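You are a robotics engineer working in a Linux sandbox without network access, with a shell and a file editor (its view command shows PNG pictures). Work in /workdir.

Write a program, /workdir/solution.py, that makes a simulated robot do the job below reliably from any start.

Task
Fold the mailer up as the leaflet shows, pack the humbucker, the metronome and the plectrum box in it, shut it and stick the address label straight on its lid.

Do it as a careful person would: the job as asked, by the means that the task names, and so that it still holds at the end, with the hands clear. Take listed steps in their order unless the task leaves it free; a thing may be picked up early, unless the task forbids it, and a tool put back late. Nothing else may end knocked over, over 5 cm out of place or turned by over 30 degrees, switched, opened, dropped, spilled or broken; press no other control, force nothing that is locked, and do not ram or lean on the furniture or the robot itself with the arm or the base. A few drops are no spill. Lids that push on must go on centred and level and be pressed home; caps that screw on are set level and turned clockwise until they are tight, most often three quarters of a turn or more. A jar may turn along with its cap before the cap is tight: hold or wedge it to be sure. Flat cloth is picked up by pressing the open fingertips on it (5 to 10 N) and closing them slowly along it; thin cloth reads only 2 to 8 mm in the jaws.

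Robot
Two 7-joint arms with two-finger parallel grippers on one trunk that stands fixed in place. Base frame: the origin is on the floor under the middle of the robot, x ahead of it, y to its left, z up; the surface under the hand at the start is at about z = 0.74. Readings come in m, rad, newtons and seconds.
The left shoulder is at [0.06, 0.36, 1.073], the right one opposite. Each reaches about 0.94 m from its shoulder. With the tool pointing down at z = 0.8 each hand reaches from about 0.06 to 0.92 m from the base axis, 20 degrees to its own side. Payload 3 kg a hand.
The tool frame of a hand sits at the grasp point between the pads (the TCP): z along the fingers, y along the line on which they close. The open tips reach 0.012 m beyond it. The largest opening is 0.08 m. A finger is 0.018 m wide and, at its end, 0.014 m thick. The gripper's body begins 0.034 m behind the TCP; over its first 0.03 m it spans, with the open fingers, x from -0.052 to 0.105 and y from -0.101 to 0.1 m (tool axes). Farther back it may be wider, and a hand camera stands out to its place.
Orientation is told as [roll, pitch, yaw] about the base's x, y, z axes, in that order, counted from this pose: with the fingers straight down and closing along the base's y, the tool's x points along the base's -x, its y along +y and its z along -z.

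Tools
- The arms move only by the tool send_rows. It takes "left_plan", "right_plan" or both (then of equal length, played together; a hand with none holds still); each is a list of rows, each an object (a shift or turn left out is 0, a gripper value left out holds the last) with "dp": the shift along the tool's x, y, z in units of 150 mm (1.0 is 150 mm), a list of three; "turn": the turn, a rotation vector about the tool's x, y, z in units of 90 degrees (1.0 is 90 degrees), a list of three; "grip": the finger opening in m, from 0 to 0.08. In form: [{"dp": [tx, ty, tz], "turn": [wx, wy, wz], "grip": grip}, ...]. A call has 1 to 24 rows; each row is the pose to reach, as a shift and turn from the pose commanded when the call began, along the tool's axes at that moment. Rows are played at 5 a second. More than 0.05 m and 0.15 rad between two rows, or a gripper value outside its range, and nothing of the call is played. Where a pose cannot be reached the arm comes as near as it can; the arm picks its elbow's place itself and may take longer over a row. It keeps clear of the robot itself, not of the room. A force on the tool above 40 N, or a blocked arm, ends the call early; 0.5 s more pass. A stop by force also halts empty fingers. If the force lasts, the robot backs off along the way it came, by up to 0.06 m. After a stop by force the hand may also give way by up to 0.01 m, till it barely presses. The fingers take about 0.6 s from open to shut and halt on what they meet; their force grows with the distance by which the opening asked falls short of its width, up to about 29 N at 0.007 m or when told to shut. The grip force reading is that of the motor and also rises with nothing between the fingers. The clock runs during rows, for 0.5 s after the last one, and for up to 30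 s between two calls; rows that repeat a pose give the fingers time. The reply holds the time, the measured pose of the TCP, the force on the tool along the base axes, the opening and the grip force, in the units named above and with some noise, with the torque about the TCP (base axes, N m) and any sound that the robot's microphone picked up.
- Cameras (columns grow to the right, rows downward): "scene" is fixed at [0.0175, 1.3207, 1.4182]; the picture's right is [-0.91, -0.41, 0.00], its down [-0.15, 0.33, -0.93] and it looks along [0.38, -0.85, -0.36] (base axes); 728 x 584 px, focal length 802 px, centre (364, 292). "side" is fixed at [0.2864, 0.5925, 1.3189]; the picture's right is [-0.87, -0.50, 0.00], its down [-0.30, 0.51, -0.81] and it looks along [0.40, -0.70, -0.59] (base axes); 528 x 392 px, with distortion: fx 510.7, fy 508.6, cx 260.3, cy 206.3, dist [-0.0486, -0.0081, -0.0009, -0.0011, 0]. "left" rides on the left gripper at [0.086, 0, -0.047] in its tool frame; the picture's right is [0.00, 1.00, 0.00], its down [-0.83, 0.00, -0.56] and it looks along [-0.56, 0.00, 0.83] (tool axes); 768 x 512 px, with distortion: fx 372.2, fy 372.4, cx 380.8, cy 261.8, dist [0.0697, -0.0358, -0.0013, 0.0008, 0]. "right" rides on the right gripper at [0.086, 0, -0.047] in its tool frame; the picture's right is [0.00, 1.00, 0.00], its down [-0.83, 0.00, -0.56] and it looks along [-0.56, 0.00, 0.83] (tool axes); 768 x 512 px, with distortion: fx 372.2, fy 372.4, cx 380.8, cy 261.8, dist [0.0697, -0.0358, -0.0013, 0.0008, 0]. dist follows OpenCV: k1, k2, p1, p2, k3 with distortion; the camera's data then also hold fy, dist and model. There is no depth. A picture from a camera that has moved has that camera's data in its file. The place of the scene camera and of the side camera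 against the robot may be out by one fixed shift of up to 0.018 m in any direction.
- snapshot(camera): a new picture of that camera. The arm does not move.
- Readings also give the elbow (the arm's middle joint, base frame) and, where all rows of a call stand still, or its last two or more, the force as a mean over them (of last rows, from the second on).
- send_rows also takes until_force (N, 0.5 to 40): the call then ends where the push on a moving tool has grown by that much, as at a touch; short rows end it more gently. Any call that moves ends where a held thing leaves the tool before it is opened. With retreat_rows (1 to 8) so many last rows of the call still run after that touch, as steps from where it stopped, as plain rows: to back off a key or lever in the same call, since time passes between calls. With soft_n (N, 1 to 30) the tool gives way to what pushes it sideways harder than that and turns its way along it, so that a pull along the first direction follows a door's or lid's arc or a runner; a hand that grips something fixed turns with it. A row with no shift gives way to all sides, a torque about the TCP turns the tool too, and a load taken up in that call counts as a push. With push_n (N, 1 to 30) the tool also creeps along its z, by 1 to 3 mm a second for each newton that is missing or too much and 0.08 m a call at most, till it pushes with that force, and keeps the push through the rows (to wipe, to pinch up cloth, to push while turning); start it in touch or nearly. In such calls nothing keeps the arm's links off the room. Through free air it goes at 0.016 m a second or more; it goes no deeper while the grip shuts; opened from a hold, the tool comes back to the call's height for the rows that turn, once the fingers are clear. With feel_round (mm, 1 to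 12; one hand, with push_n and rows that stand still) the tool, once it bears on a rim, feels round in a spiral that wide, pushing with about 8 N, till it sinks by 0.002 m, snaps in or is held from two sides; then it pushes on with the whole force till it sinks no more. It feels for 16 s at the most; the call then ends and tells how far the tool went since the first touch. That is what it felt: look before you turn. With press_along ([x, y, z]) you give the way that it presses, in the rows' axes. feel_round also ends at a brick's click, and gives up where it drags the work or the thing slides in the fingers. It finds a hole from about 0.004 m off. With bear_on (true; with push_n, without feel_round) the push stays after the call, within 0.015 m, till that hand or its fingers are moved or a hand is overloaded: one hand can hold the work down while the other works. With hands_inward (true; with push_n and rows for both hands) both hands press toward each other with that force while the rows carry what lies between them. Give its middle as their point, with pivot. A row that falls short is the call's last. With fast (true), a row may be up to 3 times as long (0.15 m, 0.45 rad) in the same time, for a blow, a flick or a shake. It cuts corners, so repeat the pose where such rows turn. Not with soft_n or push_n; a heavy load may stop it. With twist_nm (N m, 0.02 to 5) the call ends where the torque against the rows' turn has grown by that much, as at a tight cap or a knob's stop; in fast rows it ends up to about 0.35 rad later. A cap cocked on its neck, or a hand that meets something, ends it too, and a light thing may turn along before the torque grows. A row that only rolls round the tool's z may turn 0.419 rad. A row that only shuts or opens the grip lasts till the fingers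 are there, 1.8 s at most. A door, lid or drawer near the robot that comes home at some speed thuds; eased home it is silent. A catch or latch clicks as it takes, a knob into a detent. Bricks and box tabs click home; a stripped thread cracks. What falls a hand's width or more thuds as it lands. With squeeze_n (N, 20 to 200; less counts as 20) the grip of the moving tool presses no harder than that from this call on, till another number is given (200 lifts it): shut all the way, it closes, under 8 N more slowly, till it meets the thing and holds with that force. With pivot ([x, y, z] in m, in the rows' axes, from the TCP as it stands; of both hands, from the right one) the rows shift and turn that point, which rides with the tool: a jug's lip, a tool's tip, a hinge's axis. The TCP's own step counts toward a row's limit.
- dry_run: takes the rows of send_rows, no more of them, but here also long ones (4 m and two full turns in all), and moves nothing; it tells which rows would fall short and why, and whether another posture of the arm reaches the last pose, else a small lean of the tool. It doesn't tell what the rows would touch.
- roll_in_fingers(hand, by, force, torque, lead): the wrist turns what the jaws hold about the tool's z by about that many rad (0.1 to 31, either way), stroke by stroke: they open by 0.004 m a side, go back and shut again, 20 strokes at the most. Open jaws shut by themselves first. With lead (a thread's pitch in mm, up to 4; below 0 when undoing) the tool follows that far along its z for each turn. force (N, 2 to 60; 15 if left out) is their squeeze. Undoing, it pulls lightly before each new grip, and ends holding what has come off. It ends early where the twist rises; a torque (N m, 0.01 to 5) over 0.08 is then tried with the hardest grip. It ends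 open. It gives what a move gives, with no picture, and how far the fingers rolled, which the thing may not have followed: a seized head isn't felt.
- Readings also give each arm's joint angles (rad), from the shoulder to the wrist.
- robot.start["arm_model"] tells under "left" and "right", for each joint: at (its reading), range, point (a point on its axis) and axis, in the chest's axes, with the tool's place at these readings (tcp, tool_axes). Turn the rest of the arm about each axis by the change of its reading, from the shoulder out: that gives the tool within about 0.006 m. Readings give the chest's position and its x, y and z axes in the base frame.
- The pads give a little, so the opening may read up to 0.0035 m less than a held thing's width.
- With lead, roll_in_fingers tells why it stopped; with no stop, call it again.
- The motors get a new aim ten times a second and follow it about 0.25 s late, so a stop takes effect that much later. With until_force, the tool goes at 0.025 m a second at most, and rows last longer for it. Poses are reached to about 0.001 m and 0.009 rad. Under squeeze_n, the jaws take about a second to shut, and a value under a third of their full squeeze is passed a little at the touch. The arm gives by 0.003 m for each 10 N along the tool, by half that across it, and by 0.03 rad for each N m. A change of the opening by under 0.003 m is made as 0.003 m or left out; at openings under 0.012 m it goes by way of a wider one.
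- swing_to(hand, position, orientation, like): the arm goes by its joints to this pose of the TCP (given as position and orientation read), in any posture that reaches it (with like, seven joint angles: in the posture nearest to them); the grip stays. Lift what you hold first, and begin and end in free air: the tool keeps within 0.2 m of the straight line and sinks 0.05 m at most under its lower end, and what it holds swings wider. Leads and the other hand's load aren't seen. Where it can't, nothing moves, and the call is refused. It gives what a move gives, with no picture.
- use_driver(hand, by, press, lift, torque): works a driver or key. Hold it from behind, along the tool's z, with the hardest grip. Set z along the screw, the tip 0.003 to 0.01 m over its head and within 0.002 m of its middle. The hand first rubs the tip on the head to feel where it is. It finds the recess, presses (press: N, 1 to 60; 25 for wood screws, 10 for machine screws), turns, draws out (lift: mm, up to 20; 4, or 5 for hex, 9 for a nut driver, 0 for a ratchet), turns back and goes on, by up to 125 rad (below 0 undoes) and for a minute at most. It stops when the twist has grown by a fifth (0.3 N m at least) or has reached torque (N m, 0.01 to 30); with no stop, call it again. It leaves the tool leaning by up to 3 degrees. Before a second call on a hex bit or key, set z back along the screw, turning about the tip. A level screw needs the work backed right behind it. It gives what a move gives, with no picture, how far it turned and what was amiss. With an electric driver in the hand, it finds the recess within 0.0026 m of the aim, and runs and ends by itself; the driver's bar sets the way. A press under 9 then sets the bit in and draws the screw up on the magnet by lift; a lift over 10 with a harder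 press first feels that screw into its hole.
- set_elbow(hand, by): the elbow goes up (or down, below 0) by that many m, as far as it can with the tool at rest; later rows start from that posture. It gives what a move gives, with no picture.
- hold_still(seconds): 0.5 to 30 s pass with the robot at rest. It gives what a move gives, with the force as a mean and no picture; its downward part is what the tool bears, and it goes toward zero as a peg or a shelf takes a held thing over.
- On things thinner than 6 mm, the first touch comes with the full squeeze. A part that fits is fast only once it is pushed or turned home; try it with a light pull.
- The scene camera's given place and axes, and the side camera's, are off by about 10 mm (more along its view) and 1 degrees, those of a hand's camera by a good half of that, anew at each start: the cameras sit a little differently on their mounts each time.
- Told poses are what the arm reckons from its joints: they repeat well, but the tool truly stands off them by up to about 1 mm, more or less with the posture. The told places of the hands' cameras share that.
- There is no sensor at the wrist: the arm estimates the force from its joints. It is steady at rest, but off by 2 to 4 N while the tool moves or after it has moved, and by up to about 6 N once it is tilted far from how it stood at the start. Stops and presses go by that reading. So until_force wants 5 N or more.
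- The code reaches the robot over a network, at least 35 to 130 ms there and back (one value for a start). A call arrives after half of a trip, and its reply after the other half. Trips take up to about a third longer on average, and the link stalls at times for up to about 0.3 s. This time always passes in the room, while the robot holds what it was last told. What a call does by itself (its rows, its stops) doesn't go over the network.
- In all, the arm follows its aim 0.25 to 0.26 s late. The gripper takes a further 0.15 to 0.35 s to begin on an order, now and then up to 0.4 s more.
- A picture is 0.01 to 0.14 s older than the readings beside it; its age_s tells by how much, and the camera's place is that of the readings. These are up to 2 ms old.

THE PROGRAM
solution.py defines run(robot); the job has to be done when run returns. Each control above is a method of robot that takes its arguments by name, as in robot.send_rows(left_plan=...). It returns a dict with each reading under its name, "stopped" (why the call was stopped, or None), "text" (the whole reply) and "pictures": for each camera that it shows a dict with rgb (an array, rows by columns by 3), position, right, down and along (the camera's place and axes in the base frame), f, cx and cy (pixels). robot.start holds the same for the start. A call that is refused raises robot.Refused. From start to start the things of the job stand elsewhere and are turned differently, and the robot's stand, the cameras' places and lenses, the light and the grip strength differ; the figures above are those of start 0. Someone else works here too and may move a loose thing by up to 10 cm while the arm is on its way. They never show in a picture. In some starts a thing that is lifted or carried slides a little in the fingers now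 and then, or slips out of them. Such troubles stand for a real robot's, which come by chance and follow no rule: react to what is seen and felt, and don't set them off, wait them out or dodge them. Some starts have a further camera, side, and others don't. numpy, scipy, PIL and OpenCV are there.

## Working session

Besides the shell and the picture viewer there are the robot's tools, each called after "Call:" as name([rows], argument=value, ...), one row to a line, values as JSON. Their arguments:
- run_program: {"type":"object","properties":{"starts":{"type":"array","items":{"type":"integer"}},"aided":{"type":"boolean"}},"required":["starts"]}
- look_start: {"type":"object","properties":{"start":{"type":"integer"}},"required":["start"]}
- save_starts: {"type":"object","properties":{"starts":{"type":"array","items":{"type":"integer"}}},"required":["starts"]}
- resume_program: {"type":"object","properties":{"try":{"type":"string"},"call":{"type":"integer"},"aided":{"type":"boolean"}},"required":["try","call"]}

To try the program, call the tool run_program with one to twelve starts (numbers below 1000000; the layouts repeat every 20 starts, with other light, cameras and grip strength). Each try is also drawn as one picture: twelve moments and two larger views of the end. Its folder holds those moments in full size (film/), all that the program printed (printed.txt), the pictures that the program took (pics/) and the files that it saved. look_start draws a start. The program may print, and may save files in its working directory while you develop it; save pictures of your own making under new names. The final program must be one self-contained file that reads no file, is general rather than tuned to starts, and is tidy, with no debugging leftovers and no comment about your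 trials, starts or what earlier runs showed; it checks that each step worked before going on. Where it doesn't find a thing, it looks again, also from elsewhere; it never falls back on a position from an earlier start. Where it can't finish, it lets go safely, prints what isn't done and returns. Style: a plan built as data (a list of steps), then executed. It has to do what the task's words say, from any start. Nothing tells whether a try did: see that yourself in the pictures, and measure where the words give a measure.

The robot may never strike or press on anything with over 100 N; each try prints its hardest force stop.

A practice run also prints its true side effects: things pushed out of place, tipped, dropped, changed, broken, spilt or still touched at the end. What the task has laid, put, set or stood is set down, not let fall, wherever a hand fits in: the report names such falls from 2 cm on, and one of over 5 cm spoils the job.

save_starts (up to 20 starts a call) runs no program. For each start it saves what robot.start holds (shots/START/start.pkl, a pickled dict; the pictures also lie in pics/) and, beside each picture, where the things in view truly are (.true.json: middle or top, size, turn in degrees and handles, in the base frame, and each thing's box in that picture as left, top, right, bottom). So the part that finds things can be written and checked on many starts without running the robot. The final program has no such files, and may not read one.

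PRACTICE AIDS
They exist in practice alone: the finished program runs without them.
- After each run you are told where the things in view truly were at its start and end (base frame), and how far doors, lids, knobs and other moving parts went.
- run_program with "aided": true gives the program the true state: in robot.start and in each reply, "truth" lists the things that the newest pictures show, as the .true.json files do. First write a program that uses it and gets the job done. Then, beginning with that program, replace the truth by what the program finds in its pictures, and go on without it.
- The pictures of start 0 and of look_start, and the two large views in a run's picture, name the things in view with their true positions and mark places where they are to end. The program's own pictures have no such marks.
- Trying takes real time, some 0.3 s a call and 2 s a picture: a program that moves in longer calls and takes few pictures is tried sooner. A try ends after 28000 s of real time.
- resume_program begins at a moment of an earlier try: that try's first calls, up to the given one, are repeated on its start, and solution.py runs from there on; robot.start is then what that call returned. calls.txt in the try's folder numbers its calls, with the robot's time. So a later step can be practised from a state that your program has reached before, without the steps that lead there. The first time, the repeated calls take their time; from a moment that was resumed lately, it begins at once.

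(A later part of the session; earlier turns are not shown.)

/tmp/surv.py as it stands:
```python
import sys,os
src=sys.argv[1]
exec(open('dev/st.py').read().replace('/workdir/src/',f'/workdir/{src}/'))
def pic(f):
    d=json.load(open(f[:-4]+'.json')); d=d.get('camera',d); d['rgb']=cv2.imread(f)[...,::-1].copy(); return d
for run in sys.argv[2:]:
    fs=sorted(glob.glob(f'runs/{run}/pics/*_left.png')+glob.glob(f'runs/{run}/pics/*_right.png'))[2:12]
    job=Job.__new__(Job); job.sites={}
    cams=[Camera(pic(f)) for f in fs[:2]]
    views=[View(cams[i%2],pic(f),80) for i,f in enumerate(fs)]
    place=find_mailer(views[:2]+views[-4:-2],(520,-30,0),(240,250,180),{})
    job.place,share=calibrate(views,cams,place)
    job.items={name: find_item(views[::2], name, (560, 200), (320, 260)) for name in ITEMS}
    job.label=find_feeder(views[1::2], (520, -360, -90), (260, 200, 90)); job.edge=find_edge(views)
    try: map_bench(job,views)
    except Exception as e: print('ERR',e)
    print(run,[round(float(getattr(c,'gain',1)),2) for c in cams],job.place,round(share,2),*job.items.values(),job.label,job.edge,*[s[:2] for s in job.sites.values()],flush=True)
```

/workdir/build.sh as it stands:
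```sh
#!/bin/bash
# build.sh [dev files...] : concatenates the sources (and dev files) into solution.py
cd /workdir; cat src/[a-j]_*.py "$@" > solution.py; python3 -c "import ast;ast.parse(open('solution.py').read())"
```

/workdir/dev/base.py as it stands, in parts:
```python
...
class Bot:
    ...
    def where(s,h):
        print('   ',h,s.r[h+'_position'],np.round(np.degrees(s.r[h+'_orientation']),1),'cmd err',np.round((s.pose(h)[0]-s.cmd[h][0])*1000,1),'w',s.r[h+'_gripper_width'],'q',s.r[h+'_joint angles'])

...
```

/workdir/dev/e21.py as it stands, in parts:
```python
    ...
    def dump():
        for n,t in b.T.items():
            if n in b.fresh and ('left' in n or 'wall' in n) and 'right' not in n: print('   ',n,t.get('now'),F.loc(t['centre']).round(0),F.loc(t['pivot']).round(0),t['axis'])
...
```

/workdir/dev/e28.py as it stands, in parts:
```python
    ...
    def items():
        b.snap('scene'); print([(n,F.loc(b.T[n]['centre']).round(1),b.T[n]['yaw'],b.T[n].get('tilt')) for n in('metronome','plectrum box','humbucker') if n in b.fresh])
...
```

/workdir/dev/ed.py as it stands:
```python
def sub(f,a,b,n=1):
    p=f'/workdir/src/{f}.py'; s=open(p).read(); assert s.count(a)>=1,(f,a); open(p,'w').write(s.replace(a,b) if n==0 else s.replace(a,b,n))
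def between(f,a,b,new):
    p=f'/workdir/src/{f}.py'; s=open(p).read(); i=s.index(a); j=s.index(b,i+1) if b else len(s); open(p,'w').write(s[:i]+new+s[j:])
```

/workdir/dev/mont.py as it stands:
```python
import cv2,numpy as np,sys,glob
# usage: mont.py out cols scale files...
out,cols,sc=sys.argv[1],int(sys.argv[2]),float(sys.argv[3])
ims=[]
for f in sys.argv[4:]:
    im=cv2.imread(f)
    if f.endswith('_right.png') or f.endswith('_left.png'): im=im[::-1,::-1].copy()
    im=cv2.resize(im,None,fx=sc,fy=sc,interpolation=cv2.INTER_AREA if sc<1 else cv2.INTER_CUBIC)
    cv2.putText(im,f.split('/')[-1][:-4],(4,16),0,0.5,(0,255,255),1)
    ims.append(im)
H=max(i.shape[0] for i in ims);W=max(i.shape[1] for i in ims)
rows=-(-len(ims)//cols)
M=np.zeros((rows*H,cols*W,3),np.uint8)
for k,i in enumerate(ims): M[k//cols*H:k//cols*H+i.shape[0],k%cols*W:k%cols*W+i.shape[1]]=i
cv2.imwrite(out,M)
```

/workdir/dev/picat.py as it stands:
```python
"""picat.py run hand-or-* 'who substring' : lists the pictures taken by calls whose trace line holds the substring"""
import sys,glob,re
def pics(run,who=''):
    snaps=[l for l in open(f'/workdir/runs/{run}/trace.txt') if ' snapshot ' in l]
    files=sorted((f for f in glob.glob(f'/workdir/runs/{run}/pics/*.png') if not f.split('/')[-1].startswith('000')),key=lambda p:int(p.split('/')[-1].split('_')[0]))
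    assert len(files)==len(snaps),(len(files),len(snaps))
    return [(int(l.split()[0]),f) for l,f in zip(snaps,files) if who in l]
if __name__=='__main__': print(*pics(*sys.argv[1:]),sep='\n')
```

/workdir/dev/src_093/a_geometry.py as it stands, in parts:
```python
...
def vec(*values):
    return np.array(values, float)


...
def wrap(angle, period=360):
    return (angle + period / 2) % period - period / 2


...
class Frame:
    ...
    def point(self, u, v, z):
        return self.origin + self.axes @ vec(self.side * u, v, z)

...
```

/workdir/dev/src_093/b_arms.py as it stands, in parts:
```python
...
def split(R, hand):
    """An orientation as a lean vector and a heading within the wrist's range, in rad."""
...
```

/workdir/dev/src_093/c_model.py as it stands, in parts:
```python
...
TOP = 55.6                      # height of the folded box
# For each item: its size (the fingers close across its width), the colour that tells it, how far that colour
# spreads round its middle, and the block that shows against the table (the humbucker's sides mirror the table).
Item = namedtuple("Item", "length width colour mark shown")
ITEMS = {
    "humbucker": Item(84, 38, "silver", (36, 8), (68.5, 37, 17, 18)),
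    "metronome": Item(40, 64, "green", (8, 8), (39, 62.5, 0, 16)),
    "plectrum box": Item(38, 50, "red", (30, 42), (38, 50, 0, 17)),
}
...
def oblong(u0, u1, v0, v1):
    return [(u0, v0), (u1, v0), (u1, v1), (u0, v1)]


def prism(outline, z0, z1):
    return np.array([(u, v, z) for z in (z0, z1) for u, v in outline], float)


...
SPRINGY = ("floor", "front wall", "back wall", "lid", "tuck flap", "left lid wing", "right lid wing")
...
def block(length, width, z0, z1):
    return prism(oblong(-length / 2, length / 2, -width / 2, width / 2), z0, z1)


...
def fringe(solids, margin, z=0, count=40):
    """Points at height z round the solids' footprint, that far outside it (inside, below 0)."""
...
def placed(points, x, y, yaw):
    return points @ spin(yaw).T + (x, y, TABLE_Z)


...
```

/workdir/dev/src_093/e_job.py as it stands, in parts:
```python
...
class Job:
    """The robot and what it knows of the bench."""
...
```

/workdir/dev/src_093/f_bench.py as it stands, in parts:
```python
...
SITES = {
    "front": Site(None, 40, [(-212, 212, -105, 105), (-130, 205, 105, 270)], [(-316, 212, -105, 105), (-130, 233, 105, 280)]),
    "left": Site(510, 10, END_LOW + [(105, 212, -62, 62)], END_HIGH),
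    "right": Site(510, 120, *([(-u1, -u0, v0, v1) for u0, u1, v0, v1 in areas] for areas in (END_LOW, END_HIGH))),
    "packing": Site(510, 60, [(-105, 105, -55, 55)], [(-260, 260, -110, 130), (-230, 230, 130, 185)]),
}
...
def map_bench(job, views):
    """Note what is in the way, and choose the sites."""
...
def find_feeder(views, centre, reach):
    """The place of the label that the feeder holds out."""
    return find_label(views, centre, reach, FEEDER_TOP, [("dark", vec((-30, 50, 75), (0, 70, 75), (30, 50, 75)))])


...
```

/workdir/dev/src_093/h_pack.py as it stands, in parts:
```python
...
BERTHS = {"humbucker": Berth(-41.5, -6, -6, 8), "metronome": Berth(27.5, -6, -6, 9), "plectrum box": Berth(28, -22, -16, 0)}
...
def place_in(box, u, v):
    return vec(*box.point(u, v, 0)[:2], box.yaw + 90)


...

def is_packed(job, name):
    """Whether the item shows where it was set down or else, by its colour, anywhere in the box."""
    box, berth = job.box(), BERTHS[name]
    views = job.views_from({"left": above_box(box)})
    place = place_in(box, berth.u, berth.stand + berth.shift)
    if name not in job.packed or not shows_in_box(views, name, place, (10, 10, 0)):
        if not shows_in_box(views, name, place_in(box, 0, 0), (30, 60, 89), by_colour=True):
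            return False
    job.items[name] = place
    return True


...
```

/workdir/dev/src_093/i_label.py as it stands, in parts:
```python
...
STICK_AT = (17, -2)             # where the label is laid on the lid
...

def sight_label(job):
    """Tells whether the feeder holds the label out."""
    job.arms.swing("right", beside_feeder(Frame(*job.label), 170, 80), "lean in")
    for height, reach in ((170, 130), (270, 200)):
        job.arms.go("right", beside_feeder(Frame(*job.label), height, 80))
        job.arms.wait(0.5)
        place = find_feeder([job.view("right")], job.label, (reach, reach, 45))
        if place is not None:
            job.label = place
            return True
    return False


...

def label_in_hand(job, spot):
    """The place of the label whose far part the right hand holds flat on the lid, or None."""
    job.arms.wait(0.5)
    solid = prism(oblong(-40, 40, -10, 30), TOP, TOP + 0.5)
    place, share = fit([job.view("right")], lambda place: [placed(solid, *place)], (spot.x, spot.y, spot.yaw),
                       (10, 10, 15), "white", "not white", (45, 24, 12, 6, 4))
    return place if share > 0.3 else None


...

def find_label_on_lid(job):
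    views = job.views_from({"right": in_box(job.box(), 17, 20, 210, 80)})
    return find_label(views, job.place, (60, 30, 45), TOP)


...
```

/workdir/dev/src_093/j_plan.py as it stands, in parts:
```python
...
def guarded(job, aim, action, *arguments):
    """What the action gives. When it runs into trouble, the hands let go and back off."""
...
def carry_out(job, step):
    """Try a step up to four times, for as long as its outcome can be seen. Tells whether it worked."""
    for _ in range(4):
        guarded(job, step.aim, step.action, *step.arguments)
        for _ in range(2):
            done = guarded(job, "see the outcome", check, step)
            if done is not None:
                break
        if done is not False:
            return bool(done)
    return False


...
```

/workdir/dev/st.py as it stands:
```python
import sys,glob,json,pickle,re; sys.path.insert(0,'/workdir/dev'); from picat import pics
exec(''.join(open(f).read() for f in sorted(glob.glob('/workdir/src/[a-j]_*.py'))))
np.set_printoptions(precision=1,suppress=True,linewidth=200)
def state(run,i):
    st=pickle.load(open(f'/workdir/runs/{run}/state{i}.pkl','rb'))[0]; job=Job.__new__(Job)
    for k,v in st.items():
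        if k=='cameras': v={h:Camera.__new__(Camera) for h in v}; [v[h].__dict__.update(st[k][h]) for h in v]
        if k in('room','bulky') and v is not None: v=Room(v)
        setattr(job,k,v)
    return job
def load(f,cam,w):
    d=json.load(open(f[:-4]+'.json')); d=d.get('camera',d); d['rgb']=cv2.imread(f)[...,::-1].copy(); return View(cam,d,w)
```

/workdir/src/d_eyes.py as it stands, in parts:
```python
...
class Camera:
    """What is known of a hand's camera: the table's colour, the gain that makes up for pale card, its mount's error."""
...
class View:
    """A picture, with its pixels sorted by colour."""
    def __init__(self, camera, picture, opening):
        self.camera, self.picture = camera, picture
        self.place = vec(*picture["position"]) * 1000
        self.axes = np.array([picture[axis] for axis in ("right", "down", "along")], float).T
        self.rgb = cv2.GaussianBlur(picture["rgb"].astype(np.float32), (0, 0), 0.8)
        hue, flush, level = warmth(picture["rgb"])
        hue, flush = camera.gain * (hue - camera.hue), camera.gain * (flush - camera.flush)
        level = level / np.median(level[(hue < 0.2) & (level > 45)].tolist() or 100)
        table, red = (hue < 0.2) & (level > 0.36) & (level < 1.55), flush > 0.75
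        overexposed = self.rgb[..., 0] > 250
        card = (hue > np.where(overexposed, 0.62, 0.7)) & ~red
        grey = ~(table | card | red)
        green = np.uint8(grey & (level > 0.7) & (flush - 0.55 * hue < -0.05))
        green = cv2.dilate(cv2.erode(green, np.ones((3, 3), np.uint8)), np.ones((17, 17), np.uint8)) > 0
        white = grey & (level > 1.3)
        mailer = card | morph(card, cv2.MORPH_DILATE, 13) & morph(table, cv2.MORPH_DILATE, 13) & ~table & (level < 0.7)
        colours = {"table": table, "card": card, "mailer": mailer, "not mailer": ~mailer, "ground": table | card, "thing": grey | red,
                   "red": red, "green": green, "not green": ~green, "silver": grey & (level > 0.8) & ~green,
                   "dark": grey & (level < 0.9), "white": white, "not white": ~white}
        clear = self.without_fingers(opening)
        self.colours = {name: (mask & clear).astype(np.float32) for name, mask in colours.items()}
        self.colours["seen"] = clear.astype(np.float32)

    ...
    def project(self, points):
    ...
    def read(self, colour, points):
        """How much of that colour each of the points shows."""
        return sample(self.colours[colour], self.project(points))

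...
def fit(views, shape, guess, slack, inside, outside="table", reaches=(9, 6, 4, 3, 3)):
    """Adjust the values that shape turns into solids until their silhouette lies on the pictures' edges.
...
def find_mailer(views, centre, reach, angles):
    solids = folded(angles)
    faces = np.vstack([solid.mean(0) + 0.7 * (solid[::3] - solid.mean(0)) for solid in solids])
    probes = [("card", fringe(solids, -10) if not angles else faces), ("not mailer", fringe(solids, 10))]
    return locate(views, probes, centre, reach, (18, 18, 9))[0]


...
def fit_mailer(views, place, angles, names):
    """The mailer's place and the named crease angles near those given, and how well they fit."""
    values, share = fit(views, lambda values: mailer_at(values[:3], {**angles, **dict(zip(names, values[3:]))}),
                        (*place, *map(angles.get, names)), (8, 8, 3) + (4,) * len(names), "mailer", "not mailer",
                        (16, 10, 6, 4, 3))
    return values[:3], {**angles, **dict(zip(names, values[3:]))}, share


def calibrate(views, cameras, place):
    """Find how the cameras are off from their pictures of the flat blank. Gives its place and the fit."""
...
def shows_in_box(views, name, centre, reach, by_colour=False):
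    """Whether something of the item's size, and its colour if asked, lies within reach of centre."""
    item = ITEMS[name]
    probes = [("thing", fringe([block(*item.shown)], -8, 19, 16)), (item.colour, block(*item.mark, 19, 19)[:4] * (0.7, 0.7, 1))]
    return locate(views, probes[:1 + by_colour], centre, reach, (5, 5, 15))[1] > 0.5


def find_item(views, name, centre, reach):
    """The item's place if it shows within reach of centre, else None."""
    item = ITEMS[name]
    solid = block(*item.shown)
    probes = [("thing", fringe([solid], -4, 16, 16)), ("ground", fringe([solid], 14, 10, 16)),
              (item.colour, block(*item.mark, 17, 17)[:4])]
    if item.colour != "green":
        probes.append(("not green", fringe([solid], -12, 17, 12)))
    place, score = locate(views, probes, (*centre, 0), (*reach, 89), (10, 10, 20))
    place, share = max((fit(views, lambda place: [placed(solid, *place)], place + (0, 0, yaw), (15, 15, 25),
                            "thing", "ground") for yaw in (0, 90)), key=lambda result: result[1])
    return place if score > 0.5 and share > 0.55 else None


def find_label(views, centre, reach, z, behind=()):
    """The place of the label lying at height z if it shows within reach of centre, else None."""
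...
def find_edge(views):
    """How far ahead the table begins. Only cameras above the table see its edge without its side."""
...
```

```bash
cd /workdir; cat > /tmp/cams2.py <<'EOF'
exec(open('dev/st.py').read())
for d in sorted(glob.glob('shots/*'),key=lambda s:int(s[6:])):
    row=[]
    for h in ('left','right','scene','side'):
        im=cv2.imread(f'{d}/pics/000_{h}.png')
        if im is None: continue
        c=Camera({'rgb':im[...,::-1].copy()}); row.append('%5.2f %5.2f L%3d'%(c.hue,c.flush,np.median(im)))
    print(d,*row,sep=' | ')
EOF
python /tmp/cams2.py
cat > /tmp/disp.py <<'EOF'
exec(open('dev/st.py').read())
def pic(f):
    d=json.load(open(f[:-4]+'.json')); d=d.get('camera',d); d['rgb']=cv2.imread(f)[...,::-1].copy(); return d
cams=[Camera.__new__(Camera) for _ in range(2)]
for c,d in zip(cams,pickle.load(open('/tmp/c266.pkl','rb'))): c.__dict__.update(d)
np.set_printoptions(precision=2)
for n in (54,67,73,79,370,375,380):
    v=load(f'runs/093_start266/pics/{n:03d}_left.png',cams[0],80)
    p=find_item([v],'metronome',(530,360),(130,130))
    if p is None: print(n,None); continue
    px=v.project(placed(fringe([block(10,30,0,16)],-1,16,30),*p)).astype(int)
    rgb=v.rgb[px[:,1],px[:,0]]; rgb=rgb[np.argsort(-rgb.sum(1))[5:15]].mean(0); r,g,b=rgb+8
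    c=cams[0]; hue=c.gain*(np.log(r/b)-c.hue); fl=c.gain*(np.log(r/g)-c.flush)
    print(n,p,rgb,'hue %.2f flush %.2f G/B %.2f rule %.2f'%(hue,fl,hue-fl,fl-.55*hue))
EOF
python /tmp/disp.py
```

```text
shots/0 | -0.26 -0.16 L 95 | -0.28 -0.17 L114 | -0.30 -0.19 L106 | -0.26 -0.15 L103
shots/1 | -0.35 -0.17 L123 | -0.30 -0.16 L116 | -0.30 -0.15 L113 | -0.23 -0.11 L126
shots/2 | -0.20 -0.13 L101 | -0.16 -0.10 L 87 | -0.12 -0.07 L109 | -0.12 -0.07 L 96
shots/3 | -0.28 -0.18 L106 | -0.22 -0.15 L113 | -0.19 -0.11 L113 | -0.23 -0.13 L119
shots/4 | -0.30 -0.20 L102 | -0.25 -0.15 L104 | -0.17 -0.11 L103 | -0.14 -0.09 L 97
shots/5 | -0.19 -0.16 L 99 | -0.17 -0.14 L 91 | -0.27 -0.19 L104 | -0.08 -0.09 L107
shots/6 | -0.22 -0.14 L113 | -0.19 -0.10 L 96 | -0.15 -0.10 L122 | -0.10 -0.06 L122
shots/7 | -0.25 -0.15 L113 | -0.23 -0.12 L123 | -0.21 -0.13 L156 | -0.18 -0.12 L125
shots/8 | -0.17 -0.10 L111 | -0.14 -0.08 L107 | -0.17 -0.11 L107 |  0.00 -0.02 L131
shots/9 | -0.32 -0.20 L110 | -0.11 -0.08 L130 | -0.25 -0.17 L116 | -0.19 -0.12 L126
shots/10 | -0.20 -0.13 L117 | -0.24 -0.16 L104 | -0.25 -0.16 L123 | -0.18 -0.11 L116
shots/11 | -0.17 -0.14 L108 | -0.20 -0.15 L105 | -0.12 -0.10 L115 | -0.15 -0.12 L119
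shots/12 | -0.26 -0.16 L119 | -0.27 -0.17 L101 | -0.28 -0.17 L128 | -0.23 -0.14 L126
shots/13 | -0.25 -0.15 L112 | -0.18 -0.12 L107 | -0.11 -0.07 L105 | -0.19 -0.12 L113
shots/14 | -0.21 -0.13 L120 | -0.21 -0.13 L133 | -0.19 -0.12 L117 | -0.15 -0.09 L117
shots/15 | -0.27 -0.16 L151 | -0.21 -0.13 L142 | -0.48 -0.29 L130 | -0.21 -0.12 L146
shots/16 | -0.17 -0.11 L106 | -0.14 -0.10 L 92 | -0.17 -0.11 L 95 | -0.05 -0.04 L109
shots/17 | -0.14 -0.08 L122 | -0.16 -0.11 L104 | -0.32 -0.20 L117 | -0.12 -0.09 L119
shots/18 | -0.26 -0.14 L117 | -0.32 -0.18 L123 | -0.30 -0.17 L129 | -0.29 -0.15 L 95
shots/19 | -0.22 -0.14 L113 | -0.17 -0.11 L 87 | -0.14 -0.10 L 86 | -0.24 -0.15 L119
shots/1000 | -0.16 -0.10 L120 | -0.18 -0.12 L111 | -0.20 -0.12 L108 | -0.12 -0.06 L108
shots/1001 | -0.16 -0.11 L115 | -0.20 -0.13 L100 | -0.22 -0.14 L133 | -0.18 -0.11 L127
shots/1002 | -0.27 -0.14 L110 | -0.27 -0.16 L113 | -0.25 -0.15 L109 | -0.19 -0.12 L126
shots/1003 | -0.28 -0.18 L 96 | -0.27 -0.19 L100 | -0.28 -0.20 L107 | -0.27 -0.20 L112
shots/1004 | -0.22 -0.13 L106 | -0.28 -0.16 L 90 | -0.19 -0.11 L112 | -0.18 -0.10 L126
shots/1005 | -0.19 -0.13 L107 | -0.17 -0.12 L113 | -0.23 -0.17 L114 | -0.24 -0.15 L121
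shots/1006 | -0.33 -0.20 L106 | -0.21 -0.12 L116 | -0.15 -0.08 L130 | -0.16 -0.08 L121
shots/1007 | -0.30 -0.18 L104 | -0.24 -0.15 L 97 | -0.30 -0.18 L 94 | -0.15 -0.09 L113
shots/1008 | -0.22 -0.14 L112 | -0.17 -0.10 L102 | -0.21 -0.14 L127 | -0.21 -0.13 L121
shots/1009 | -0.28 -0.15 L121 | -0.24 -0.13 L110 | -0.30 -0.16 L120 | -0.21 -0.10 L132
shots/1010 | -0.23 -0.16 L102 | -0.17 -0.13 L 80 | -0.15 -0.10 L116 | -0.14 -0.10 L115
shots/1011 | -0.28 -0.16 L119 | -0.22 -0.13 L126 | -0.24 -0.14 L126 | -0.26 -0.16 L135
shots/1012 | -0.26 -0.17 L116 | -0.34 -0.23 L120 | -0.22 -0.14 L117 |  0.00 -0.02 L120
shots/1013 | -0.13 -0.11 L116 | -0.12 -0.11 L115 | -0.09 -0.09 L144 | -0.10 -0.09 L136
shots/1014 | -0.29 -0.18 L116 | -0.25 -0.15 L111 | -0.21 -0.13 L119 | -0.26 -0.17 L117
shots/1015 | -0.31 -0.18 L107 | -0.38 -0.22 L104 | -0.31 -0.18 L118 | -0.21 -0.11 L119
shots/1016 | -0.31 -0.18 L107 | -0.25 -0.14 L104 | -0.25 -0.15 L114 | -0.17 -0.07 L 94
shots/1017 | -0.20 -0.14 L130 | -0.21 -0.14 L124 | -0.14 -0.11 L120 | -0.17 -0.13 L129
shots/1018 | -0.26 -0.14 L110 | -0.32 -0.18 L119 | -0.24 -0.13 L145 | -0.28 -0.15 L116
shots/1019 | -0.22 -0.13 L126 | -0.25 -0.17 L111 | -0.20 -0.13 L131 | -0.21 -0.13 L 91
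54 [506.22 339.31 -38.38] [208.45 161.97 108.65] hue 0.36 flush 0.09 G/B 0.27 rule -0.11
67 [418.32 388.32 -20.08] [254.59 250.75 203.89] hue -0.07 flush -0.15 G/B 0.08 rule -0.11
73 [519.09 409.14 -75.27] [233.24 187.05 129.17] hue 0.30 flush 0.06 G/B 0.24 rule -0.11
79 [519.31 409.55 -75.02] [200.54 151.47 105.02] hue 0.35 flush 0.12 G/B 0.24 rule -0.08
370 [419.75 391.5  -20.39] [254.76 254.82 216.15] hue -0.13 flush -0.17 G/B 0.04 rule -0.10
375 None
380 [519.39 408.74 -75.2 ] [242.77 200.16 135.2 ] hue 0.30 flush 0.03 G/B 0.27 rule -0.13
```

```bash
cd /workdir; python - <<'EOF'
exec(open('dev/ed.py').read())
sub('d_eyes','''        green = np.uint8(grey & (level > 0.7) & (flush - 0.55 * hue < -0.05))
''','''        green = np.uint8(grey & (level > 0.7) & (flush - 0.55 * hue < -0.05) & (~overexposed | (hue - flush > 0.18)))
''')
EOF
cat > /tmp/stress.py <<'EOF'
import os; os.environ['OMP_NUM_THREADS']='1'; os.environ['OPENBLAS_NUM_THREADS']='1'
exec(open('dev/st.py').read()); import time
cv2.setNumThreads(1)
CAST={'none':(1,1,1),'warm':(1.27,1,.8),'cool':(.8,1,1.25),'bright':(1.35,1.35,1.35),'dim':(.6,.6,.6),'warmbright':(1.45,1.15,.92),'coolbright':(.92,1.15,1.45)}
def pic(f,g):
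    d=json.load(open(f[:-4]+'.json')); d=d.get('camera',d); d['rgb']=np.uint8(np.clip(cv2.imread(f)[...,::-1]*np.array(g),0,255)); return d
def r(p): return None if p is None else np.round(p).astype(int).tolist()
def test(run,g):
    out={}; allp=pics(run); fs=[f for n,f in allp[:10]]
    cams=[Camera(pic(f,g)) for f in fs[:2]]
    V=lambda f,w=80: View(cams['right' in f],pic(f,g),w)
    views=[V(f) for f in fs]; job=Job.__new__(Job); job.sites={}
    place=find_mailer(views[:2]+views[-4:-2],(520,-30,0),(240,250,180),{})
    job.place,share=calibrate(views,cams,place); out['blank']=job.place; out['share']=share
    job.items={name: find_item(views[::2], name, (560, 200), (320, 260)) for name in ITEMS}; out.update(job.items)
    out['feeder']=job.label=find_feeder(views[1::2], (520, -360, -90), (260, 200, 90))
    try:
        out['edge']=job.edge=find_edge(views); map_bench(job,views); out.update(job.sites)
    except Exception as e: out['err']=str(e)
    looks=pics(run,'look/')
    for i in (3,6,8,11,15,18):
        j=state(run,i); n=pickle.load(open(f'/workdir/runs/{run}/state{i}.pkl','rb'))[1]
        two=[f for k,f in looks if k<=n][-2:]
        f=fit_mailer([V(f) for f in two],j.place,j.angles,[k for k in j.angles if k in SPRINGY]); out[f'fit{i}']=f[2]; out[f'at{i}']=f[0]
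    j=state(run,19); box=j.box()
    out['onlid']=find_label([V(pics(run,'find_label_on_lid')[-1][1])],j.place,(60,30,45),TOP)
    out['held']=find_feeder([V(pics(run,'sight_label')[0][1])],j.label,(130,130,45))
    solid = prism(oblong(-40, 40, -10, 30), TOP, TOP + 0.5)
    out['inhand']=fit([V(pics(run,'label_in_hand')[0][1],0)], lambda place: [placed(solid, *place)], (*box.point(*STICK_AT, 0)[:2], box.yaw),(10, 10, 15), "white", "not white", (45, 24, 12, 6, 4))[1]
    box=state(run,12).box(); v=V(pics(run,'is_packed')[-1][1])
    out['packed']=np.array([100.*shows_in_box([v],name,place_in(box,BERTHS[name].u,BERTHS[name].stand+BERTHS[name].shift),(10,10,0)) for name in ('humbucker','plectrum box')])
    for k,f in pics(run,'/sight/')[-3:]:
        v=V(f); c=v.place+v.axes[:,2]*(750-v.place[2])/v.axes[2,2]
        for name in ITEMS:
            p=find_item([v],name,c[:2],(130,130)); out[f'{k}:{name}']=p
    return out
def differs(k,a,b):
    if a is None or b is None: return (a is None)!=(b is None)
    if isinstance(a,str) or isinstance(b,str): return True
    if np.ndim(a)==0: return abs(a-b)>(3 if k=='edge' else .07)
    d=np.abs(np.array(a)-b)
    if len(d)==3: d[2]=abs(wrap(d[2],180))
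    return d.max()>(12 if k in SITES else 3)
for run in sys.argv[2:]:
    t=time.time(); base=test(run,CAST['none']); print(run,'base',round(time.time()-t),'s',[k for k,v in base.items() if v is None],flush=True)
    for name in sys.argv[1].split(','):
        try: o=test(run,CAST[name])
        except Exception as e: print('  ',run,name,'EXC',repr(e)); continue
        f=lambda x: x if x is None or isinstance(x,str) else round(float(x),2) if np.ndim(x)==0 else r(x)
        print('  ',run,name,[(k,f(base.get(k)),f(o.get(k))) for k in {**base,**o} if differs(k,base.get(k),o.get(k))],flush=True)
EOF
(timeout 170 python /tmp/stress.py warm,cool,bright,dim 091_start229 091_start234 > /tmp/s1.txt 2>&1 &) ; timeout 170 python /tmp/stress.py warm,cool,bright,dim 091_start237 091_start222 > /tmp/s2.txt 2>&1; cat /tmp/s1.txt /tmp/s2.txt
```

```text
091_start229 base 7 s ['369:metronome', '397:humbucker', '397:plectrum box', '452:humbucker', '452:metronome']
   091_start229 warm []
   091_start229 cool [('humbucker', [524, 279, -17], None), ('front', [424, 40, -90], None), ('left', [510, 10, -90], None), ('right', [510, 120, -90], None), ('packing', [510, 60, -90], None), ('369:metronome', None, [736, 315, -71]), ('err', None, 'Value after * must be an iterable, not NoneType')]
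   091_start229 bright [('share', 0.72, 0.65), ('metronome', [416, 269, -61], None), ('front', [424, 40, -90], None), ('left', [510, 10, -90], None), ('right', [510, 120, -90], None), ('packing', [510, 60, -90], None), ('fit3', 0.98, 0.86), ('err', None, 'Value after * must be an iterable, not NoneType')]
   091_start229 dim []
091_start234 base 7 s ['299:metronome', '335:humbucker', '385:humbucker', '385:metronome']
   091_start234 warm []
   091_start234 cool []
   091_start234 bright [('335:metronome', [590, 350, 83], None)]
   091_start234 dim []
091_start237 base 7 s ['402:humbucker', '402:plectrum box', '448:humbucker', '448:metronome']
   091_start237 warm [('fit18', 0.79, 0.88)]
   091_start237 cool [('fit18', 0.79, 0.9)]
   091_start237 bright [('fit3', 0.97, 0.88), ('fit18', 0.79, 0.95), ('371:metronome', [730, 220, 60], [731, 221, 63])]
   091_start237 dim [('fit18', 0.79, 0.88)]
091_start222 base 7 s ['363:metronome', '363:plectrum box', '393:humbucker', '393:plectrum box', '442:humbucker', '442:metronome']
   091_start222 warm [('share', 0.78, 0.67), ('fit3', 0.97, 0.88)]
   091_start222 cool [('humbucker', [408, 288, 85], None), ('front', [424, 40, -90], None), ('left', [510, -10, -90], None), ('right', [510, 120, -90], None), ('packing', [510, 60, -90], None), ('363:humbucker', [411, 309, -76], None), ('err', None, 'Value after * must be an iterable, not NoneType')]
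   091_start222 bright [('share', 0.78, 0.62), ('fit3', 0.97, 0.8), ('onlid', [514, 43, -90], None), ('inhand', 0.68, 0.1)]
   091_start222 dim []
```

```bash
cd /workdir; cat > /tmp/sh.py <<'EOF'
src=open('/tmp/stress.py').read(); exec(src[:src.index('def test')])
def show(run,cast,f,centre=None,size=110,w=80):
    g=CAST[cast]; allp=pics(run); cams=[Camera(pic(x,g)) for n,x in allp[:2]]
    v=View(cams['right' in f],pic(f,g),w); x,y=v.project(vec(*centre)).astype(int)
    m=np.uint8(np.dstack([v.colours['table'],v.colours['thing']*(1-0.5*v.colours['green']),v.colours['card']])*255)
    crop=lambda im: cv2.resize(cv2.getRectSubPix(np.ascontiguousarray(im),(size,size),(float(x),float(y))),(250,250),interpolation=cv2.INTER_NEAREST)
    print(run,cast,f[-14:],x,y,v.rgb[np.clip(y,0,511),np.clip(x,0,767)],'table',np.median(v.rgb[v.colours['table']>0],0))
    return np.vstack([crop(v.picture['rgb'][...,::-1]),crop(m)])
a=pics('091_start229'); b=pics('091_start222'); c=pics('091_start234')
rows=[[show('091_start229','cool',a[i][1],(524,279,757)) for i in (0,2)]+[show('091_start222','cool',b[i][1],(408,288,757)) for i in (0,2)]+[show('091_start222','cool',dict(b)[363],(411,309,757),160)]+[show('091_start222','bright',pics('091_start222','find_label_on_lid')[-1][1],(514,43,795),300)],
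[show('091_start229','bright',a[i][1],(416,269,757)) for i in (0,2,4)]+[show('091_start234','bright',dict(c)[335],(590,350,757),160),show('091_start234','none',dict(c)[335],(590,350,757),160),show('091_start222','bright',pics('091_start222','label_in_hand')[0][1],(514,23,795),500,0)]]
cv2.imwrite('/tmp/m.png',np.vstack([np.hstack(r) for r in rows]))
EOF
python /tmp/sh.py
```

```text
091_start229 cool s/004_left.png 450 297 [156.9 186.4 214.1] table [103.3 148.5 198. ]
091_start229 cool s/015_left.png 434 160 [202.7 252.7 255. ] table [ 96.4 138.3 183.5]
091_start222 cool s/004_left.png 464 194 [203.6 255.  255. ] table [ 91.3 127.2 172.6]
091_start222 cool s/015_left.png 569 125 [158.3 186.  221.8] table [ 91.6 127.7 172.4]
091_start222 cool s/409_left.png 379 181 [198.5 254.8 255. ] table [ 89.4 125.1 170.2]
091_start222 bright /761_right.png 380 137 [228.2 224.5 220.5] table [174.  187.7 198.1]
091_start229 bright s/004_left.png 446 201 [220.8 212.8 200.3] table [174.5 200.  213.9]
091_start229 bright s/015_left.png 554 106 [232.7 233.2 223.4] table [163.  186.2 198.2]
091_start229 bright s/026_left.png 490 -7 [255. 255. 255.] table [160.3 185.9 199.6]
091_start234 bright s/379_left.png 379 179 [234.9 226.3 227.8] table [147.2 168.5 190.3]
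091_start234 none s/379_left.png 379 179 [174.4 168.  169. ] table [109.4 125.1 141.2]
091_start222 bright /700_right.png 323 246 [255. 255. 255.] table [178.6 183.5 187. ]
```

View /tmp/m.png

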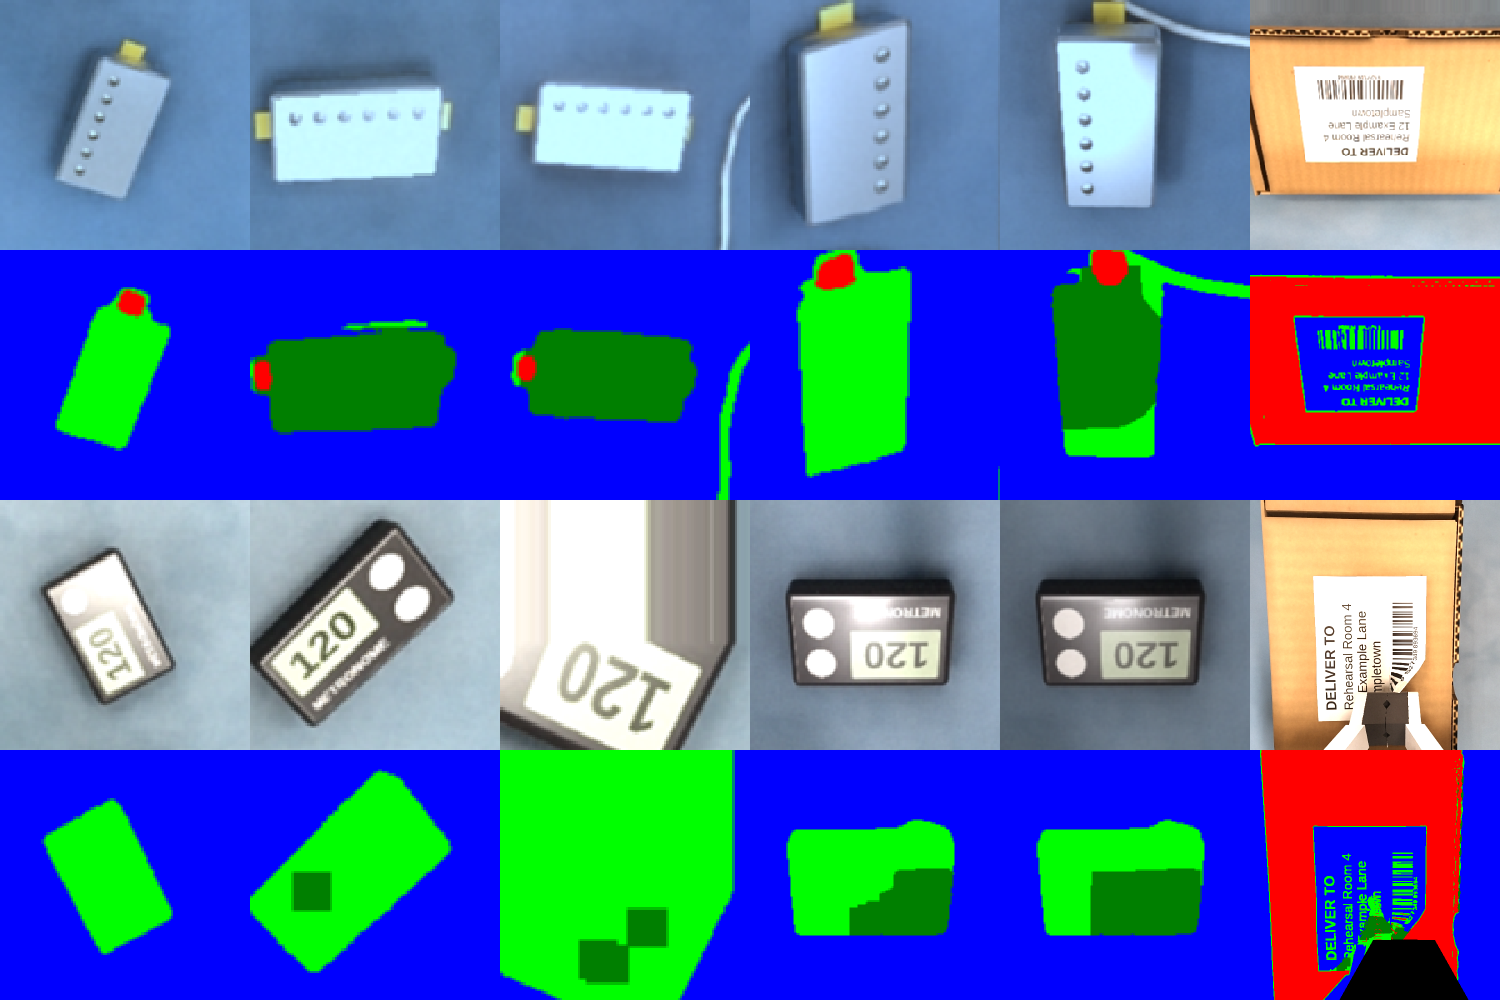

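```bash
cd /workdir; python - <<'EOF'
exec(open('dev/ed.py').read())
between('d_eyes','        table, red = (hue < 0.2)','        mailer = card |','''        overexposed, washed_out = self.rgb[..., 0] > 250, self.rgb[..., 2] > 250     # a full channel falsifies the hue
        table, red = (hue < 0.2) & (level > 0.36) & (level < 1.55) & ~overexposed, flush > 0.75
        card = (hue > np.where(overexposed, 0.62, 0.7)) & ~red & ~washed_out
        grey = ~(table | card | red)
        green = grey & (level > 0.7) & (flush - 0.55 * hue < -0.05) & ~washed_out & (~overexposed | (hue - flush > 0.18))
        green = cv2.dilate(cv2.erode(np.uint8(green), np.ones((3, 3), np.uint8)), np.ones((21, 21), np.uint8)) > 0
        white = grey & ((level > 1.3) | overexposed)
''')
EOF
sed -n 24,45p src/d_eyes.py
(timeout 280 python /tmp/stress.py warm,cool,bright,warmbright,coolbright 091_start229 091_start234 091_start233 > /tmp/s1.txt 2>&1 &) ; timeout 280 python /tmp/stress.py warm,cool,bright,warmbright,coolbright 091_start237 091_start222 091_start238 > /tmp/s2.txt 2>&1; sleep 5; cat /tmp/s1.txt /tmp/s2.txt
```

```text
    """A picture, with its pixels sorted by colour."""

    def __init__(self, camera, picture, opening):
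        self.camera, self.picture = camera, picture
        self.place = vec(*picture["position"]) * 1000
        self.axes = np.array([picture[axis] for axis in ("right", "down", "along")], float).T
        self.rgb = cv2.GaussianBlur(picture["rgb"].astype(np.float32), (0, 0), 0.8)
        hue, flush, level = warmth(picture["rgb"])
        hue, flush = camera.gain * (hue - camera.hue), camera.gain * (flush - camera.flush)
        level = level / np.median(level[(hue < 0.2) & (level > 45)].tolist() or 100)
        overexposed, washed_out = self.rgb[..., 0] > 250, self.rgb[..., 2] > 250     # a full channel falsifies the hue
        table, red = (hue < 0.2) & (level > 0.36) & (level < 1.55) & ~overexposed, flush > 0.75
        card = (hue > np.where(overexposed, 0.62, 0.7)) & ~red & ~washed_out
        grey = ~(table | card | red)
        green = grey & (level > 0.7) & (flush - 0.55 * hue < -0.05) & ~washed_out & (~overexposed | (hue - flush > 0.18))
        green = cv2.dilate(cv2.erode(np.uint8(green), np.ones((3, 3), np.uint8)), np.ones((21, 21), np.uint8)) > 0
        white = grey & ((level > 1.3) | overexposed)
        mailer = card | morph(card, cv2.MORPH_DILATE, 13) & morph(table, cv2.MORPH_DILATE, 13) & ~table & (level < 0.7)
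        colours = {"table": table, "card": card, "mailer": mailer, "not mailer": ~mailer, "ground": table | card, "thing": grey | red,
                   "red": red, "green": green, "not green": ~green, "silver": grey & (level > 0.8) & ~green,
                   "dark": grey & (level < 0.9), "white": white, "not white": ~white}
        clear = self.without_fingers(opening)
091_start229 base 7 s ['369:metronome', '397:humbucker', '397:plectrum box', '452:humbucker', '452:metronome']
   091_start229 warm []
   091_start229 cool []
   091_start229 bright [('share', 0.72, 0.65), ('metronome', [416, 269, -61], None), ('front', [424, 40, -90], None), ('left', [510, 10, -90], None), ('right', [510, 120, -90], None), ('packing', [510, 60, -90], None), ('fit3', 0.98, 0.86), ('err', None, 'Value after * must be an iterable, not NoneType')]
   091_start229 warmbright [('share', 0.72, 0.57), ('fit3', 0.98, 0.69), ('452:metronome', None, [735, 314, -70])]
   091_start229 coolbright []
091_start234 base 7 s ['299:metronome', '335:humbucker', '385:humbucker', '385:metronome']
   091_start234 warm []
   091_start234 cool []
   091_start234 bright []
   091_start234 warmbright [('299:metronome', None, [704, 230, 82]), ('299:plectrum box', [710, 229, 82], None), ('385:metronome', None, [704, 231, -98])]
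   091_start234 coolbright []
091_start233 base 8 s ['409:metronome', '409:plectrum box', '437:humbucker', '482:humbucker', '482:metronome']
   091_start233 warm []
   091_start233 cool [('fit18', 0.9, 0.99)]
   091_start233 bright []
   091_start233 warmbright [('482:metronome', None, [708, 222, -30])]
   091_start233 coolbright []
091_start237 base 7 s ['402:humbucker', '402:plectrum box', '448:humbucker', '448:metronome']
   091_start237 warm [('fit18', 0.79, 0.88)]
   091_start237 cool [('fit18', 0.79, 0.9)]
   091_start237 bright [('fit3', 0.97, 0.88), ('fit18', 0.79, 0.95)]
   091_start237 warmbright [('share', 0.81, 0.67), ('fit3', 0.97, 0.62), ('fit18', 0.79, 1.01)]
   091_start237 coolbright [('fit18', 0.79, 0.93)]
091_start222 base 8 s ['363:metronome', '363:plectrum box', '393:humbucker', '393:plectrum box', '442:humbucker', '442:metronome']
   091_start222 warm [('share', 0.78, 0.67), ('fit3', 0.97, 0.88)]
   091_start222 cool []
   091_start222 bright [('share', 0.78, 0.62), ('fit3', 0.97, 0.8)]
   091_start222 warmbright [('share', 0.78, 0.54), ('fit3', 0.97, 0.74), ('fit18', 0.98, 0.91), ('442:metronome', None, [730, 152, -8])]
   091_start222 coolbright []
091_start238 base 8 s ['326:metronome', '326:plectrum box', '354:humbucker', '354:plectrum box', '399:humbucker', '399:metronome']
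   091_start238 warm []
   091_start238 cool [('399:humbucker', None, [241, 189, 91])]
   091_start238 bright []
   091_start238 warmbright [('399:metronome', None, [298, 371, 77])]
   091_start238 coolbright [('399:humbucker', None, [241, 199, 91])]
```

```bash
cd /workdir; cat > /tmp/reg2.py <<'EOF'
import sys
src=open('/tmp/stress.py').read(); src=src[:src.index('for run in sys.argv')].replace("pics(run,'/sight/')[-3:]","pics(run,'/sight/')[:1]+pics(run,'/sight/')[-3:]")
ver=sys.argv[1]
exec(src.replace("exec(open('dev/st.py').read())","exec(open('dev/st.py').read().replace('/workdir/src/','/workdir/%s/'))"%ver))
res={}
for run in sorted(glob.glob('runs/091_*')+glob.glob('runs/092_*')):
    try: res[run]=test(run[5:],CAST['none'])
    except FileNotFoundError: pass
pickle.dump(res,open('/tmp/res_%s.pkl'%ver.replace('/','_'),'wb'))
EOF
python /tmp/reg2.py dev/src_093 & python /tmp/reg2.py src; wait
cat > /tmp/cmp.py <<'EOF'
src=open('/tmp/stress.py').read(); exec(src[:src.index('for run in sys.argv')])
A,B=(pickle.load(open(f'/tmp/res_{v}.pkl','rb')) for v in ('dev_src_093','src'))
f=lambda x: x if x is None or isinstance(x,str) else round(float(x),2) if np.ndim(x)==0 else r(x)
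for run in A:
    a,b=A[run],B[run]; print(run,[(k,f(a.get(k)),f(b.get(k))) for k in {**a,**b} if differs(k,a.get(k),b.get(k))], 'max shift %.2f'%max(np.abs(a[k]-b[k])[:2].max() for k in a if np.ndim(a[k])==1 and b.get(k) is not None and k not in SITES))
cams=[Camera.__new__(Camera) for _ in range(2)]
for c,d in zip(cams,pickle.load(open('/tmp/c266.pkl','rb'))): c.__dict__.update(d)
for n in (54,67,73,79,370,375,380,385):
    v=load(f'runs/093_start266/pics/{n:03d}_left.png',cams[0],80)
    print(n,[r(find_item([v],name,(500,360),(130,130))) for name in ITEMS])
EOF
python /tmp/cmp.py
```

```text
runs/091_start222 [] max shift 0.00
runs/091_start227 [('429:metronome', [642, 493, 0], None)] max shift 0.00
runs/091_start229 [] max shift 0.00
runs/091_start231 [] max shift 0.00
runs/091_start232 [] max shift 0.00
runs/091_start233 [] max shift 0.00
runs/091_start234 [] max shift 0.01
runs/091_start235 [] max shift 0.02
runs/091_start237 [] max shift 0.01
runs/091_start238 [] max shift 0.01
runs/091_start239 [] max shift 0.02
runs/092_start241 [] max shift 0.01
runs/092_start243 [] max shift 0.01
runs/092_start244 [] max shift 0.01
54 [[608, 376, 11], [506, 339, -38], [609, 375, -79]]
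67 [[419, 393, 70], [519, 410, -75], [610, 376, -78]]
73 [[419, 393, 70], [519, 409, -75], [610, 375, -79]]
79 [[420, 392, 70], [519, 410, -75], [610, 375, -78]]
370 [[419, 393, 69], [519, 410, -75], [610, 376, 102]]
375 [[419, 392, 69], [519, 409, -75], [610, 375, -78]]
380 [None, [519, 409, -75], [610, 375, -78]]
385 [[420, 393, 70], None, None]
```

```bash
cd /workdir; python - <<'EOF'
exec(open('dev/ed.py').read())
sub('d_eyes','''    if item.colour != "green":
        probes.append(("not green", fringe([solid], -12, 17, 12)))
''','''    probes += [("not " + colour, fringe([solid], -12, 17, 12)) for colour in ("green", "red") if colour != item.colour]
''')
sub('d_eyes','''                   "red": red, "green": green, "not green": ~green, "silver": grey & (level > 0.8) & ~green,
''','''                   "red": red, "not red": ~red, "green": green, "not green": ~green, "silver": grey & (level > 0.8) & ~green,
''')
sub('j_plan','up to four times','up to five times')
sub('j_plan','''    for _ in range(4):
        guarded(job, step.aim''','''    for _ in range(5):
        guarded(job, step.aim''')
EOF
python dev/picat.py 091_start227 /sight/; F=$(python dev/picat.py 091_start227 /sight/ | grep '^(429' | cut -d"'" -f2); python dev/mont.py /tmp/m1.png 1 1 $F
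python /tmp/reg2.py src & (timeout 100 python /tmp/stress.py warm,warmbright 091_start234 091_start229 091_start233 091_start222); wait; python /tmp/cmp.py
```

```text
(46, '/workdir/runs/091_start227/pics/055_left.png')
(51, '/workdir/runs/091_start227/pics/061_left.png')
(56, '/workdir/runs/091_start227/pics/067_left.png')
(61, '/workdir/runs/091_start227/pics/073_left.png')
(66, '/workdir/runs/091_start227/pics/079_left.png')
(77, '/workdir/runs/091_start227/pics/093_left.png')
(82, '/workdir/runs/091_start227/pics/100_left.png')
(87, '/workdir/runs/091_start227/pics/106_left.png')
(92, '/workdir/runs/091_start227/pics/112_left.png')
(104, '/workdir/runs/091_start227/pics/126_left.png')
(107, '/workdir/runs/091_start227/pics/130_left.png')
(118, '/workdir/runs/091_start227/pics/143_left.png')
(353, '/workdir/runs/091_start227/pics/400_left.png')
(384, '/workdir/runs/091_start227/pics/432_left.png')
(429, '/workdir/runs/091_start227/pics/479_left.png')
091_start234 base 7 s ['299:metronome', '335:humbucker', '385:humbucker', '385:metronome']
   091_start234 warm []
   091_start234 warmbright [('299:plectrum box', [710, 229, 82], None)]
091_start229 base 7 s ['369:metronome', '397:humbucker', '397:plectrum box', '452:humbucker', '452:metronome']
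   091_start229 warm []
   091_start229 warmbright [('share', 0.72, 0.57), ('fit3', 0.98, 0.69)]
091_start233 base 7 s ['409:metronome', '409:plectrum box', '437:humbucker', '482:humbucker', '482:metronome']
   091_start233 warm []
   091_start233 warmbright []
091_start222 base 7 s ['363:metronome', '363:plectrum box', '393:humbucker', '393:plectrum box', '442:humbucker', '442:metronome']
   091_start222 warm [('share', 0.78, 0.67), ('fit3', 0.97, 0.88)]
   091_start222 warmbright [('share', 0.78, 0.54), ('fit3', 0.97, 0.74), ('fit18', 0.98, 0.91)]
runs/091_start222 [] max shift 0.00
runs/091_start227 [('429:metronome', [642, 493, 0], None)] max shift 0.00
runs/091_start229 [] max shift 0.00
runs/091_start231 [] max shift 0.00
runs/091_start232 [] max shift 0.00
runs/091_start233 [] max shift 0.13
runs/091_start234 [] max shift 0.01
runs/091_start235 [] max shift 0.02
runs/091_start237 [] max shift 0.09
runs/091_start238 [] max shift 0.01
runs/091_start239 [] max shift 0.01
runs/092_start241 [] max shift 0.01
runs/092_start243 [] max shift 0.01
runs/092_start244 [] max shift 0.01
54 [None, [506, 339, -38], [609, 375, -79]]
67 [[419, 393, 70], [519, 410, -75], [610, 376, -78]]
73 [[419, 393, 70], [519, 409, -75], [610, 375, -79]]
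79 [[420, 392, 70], [519, 410, -75], [610, 375, -78]]
370 [[419, 393, 69], [519, 410, -75], [610, 376, 102]]
375 [[419, 392, 69], [519, 409, -75], [610, 375, -78]]
380 [None, [519, 409, -75], [610, 375, -78]]
385 [[420, 393, 70], None, None]
```

View /tmp/m1.png

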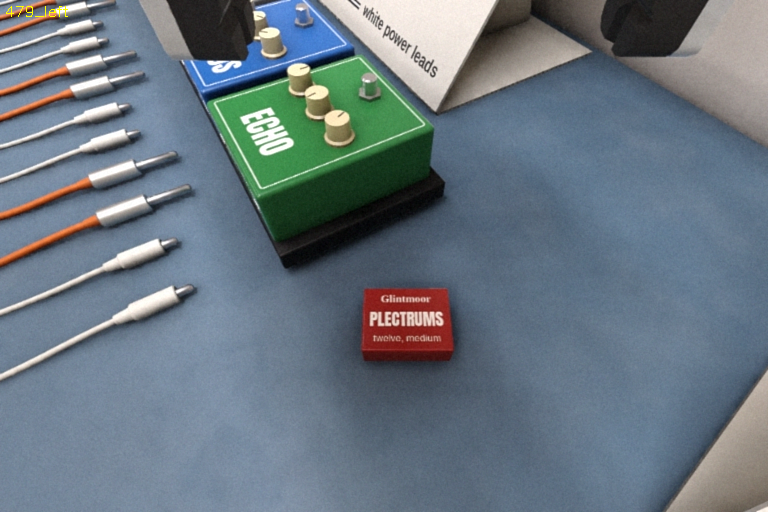

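```bash
cd /workdir; R=$(ls runs | grep ^093_); python /tmp/surv.py dev/src_093 $R > /tmp/a.txt & python /tmp/surv.py src $R > /tmp/b.txt; wait; diff /tmp/a.txt /tmp/b.txt; grep -c None /tmp/b.txt; wc -l /tmp/b.txt; ./build.sh; python -m pyflakes solution.py; python -c "import ast;ast.parse(open('solution.py').read())"; wc -l solution.py; awk 'length>132' solution.py; grep -n "open(\|pickle\|x_dev" solution.py; cp -r src dev/src_094
```

```text
5c5
< 093_start266 [1.07, 1.1] [570.1  75.9  58. ] 0.82 [424.1 405.2  69.9] [506.6 339.1 -38.6] [609.9 374.6 -78.9] [ 483.5 -410.1  -61.5] 349.0 [424.  40.] [510.  10.] [510. 120.] [510.  60.]
---
> 093_start266 [1.07, 1.1] [570.1  75.9  58. ] 0.82 [419.7 393.4  69.8] [506.6 339.1 -38.6] [609.9 374.6 -78.9] [ 483.5 -410.1  -61.5] 349.0 [424.  40.] [510.  10.] [510. 120.] [510.  60.]
0
12 /tmp/b.txt
1955 solution.py
        colours = {"table": table, "card": card, "mailer": mailer, "not mailer": ~mailer, "ground": table | card, "thing": grey | red,
python3.13: No module named pyflakes
```

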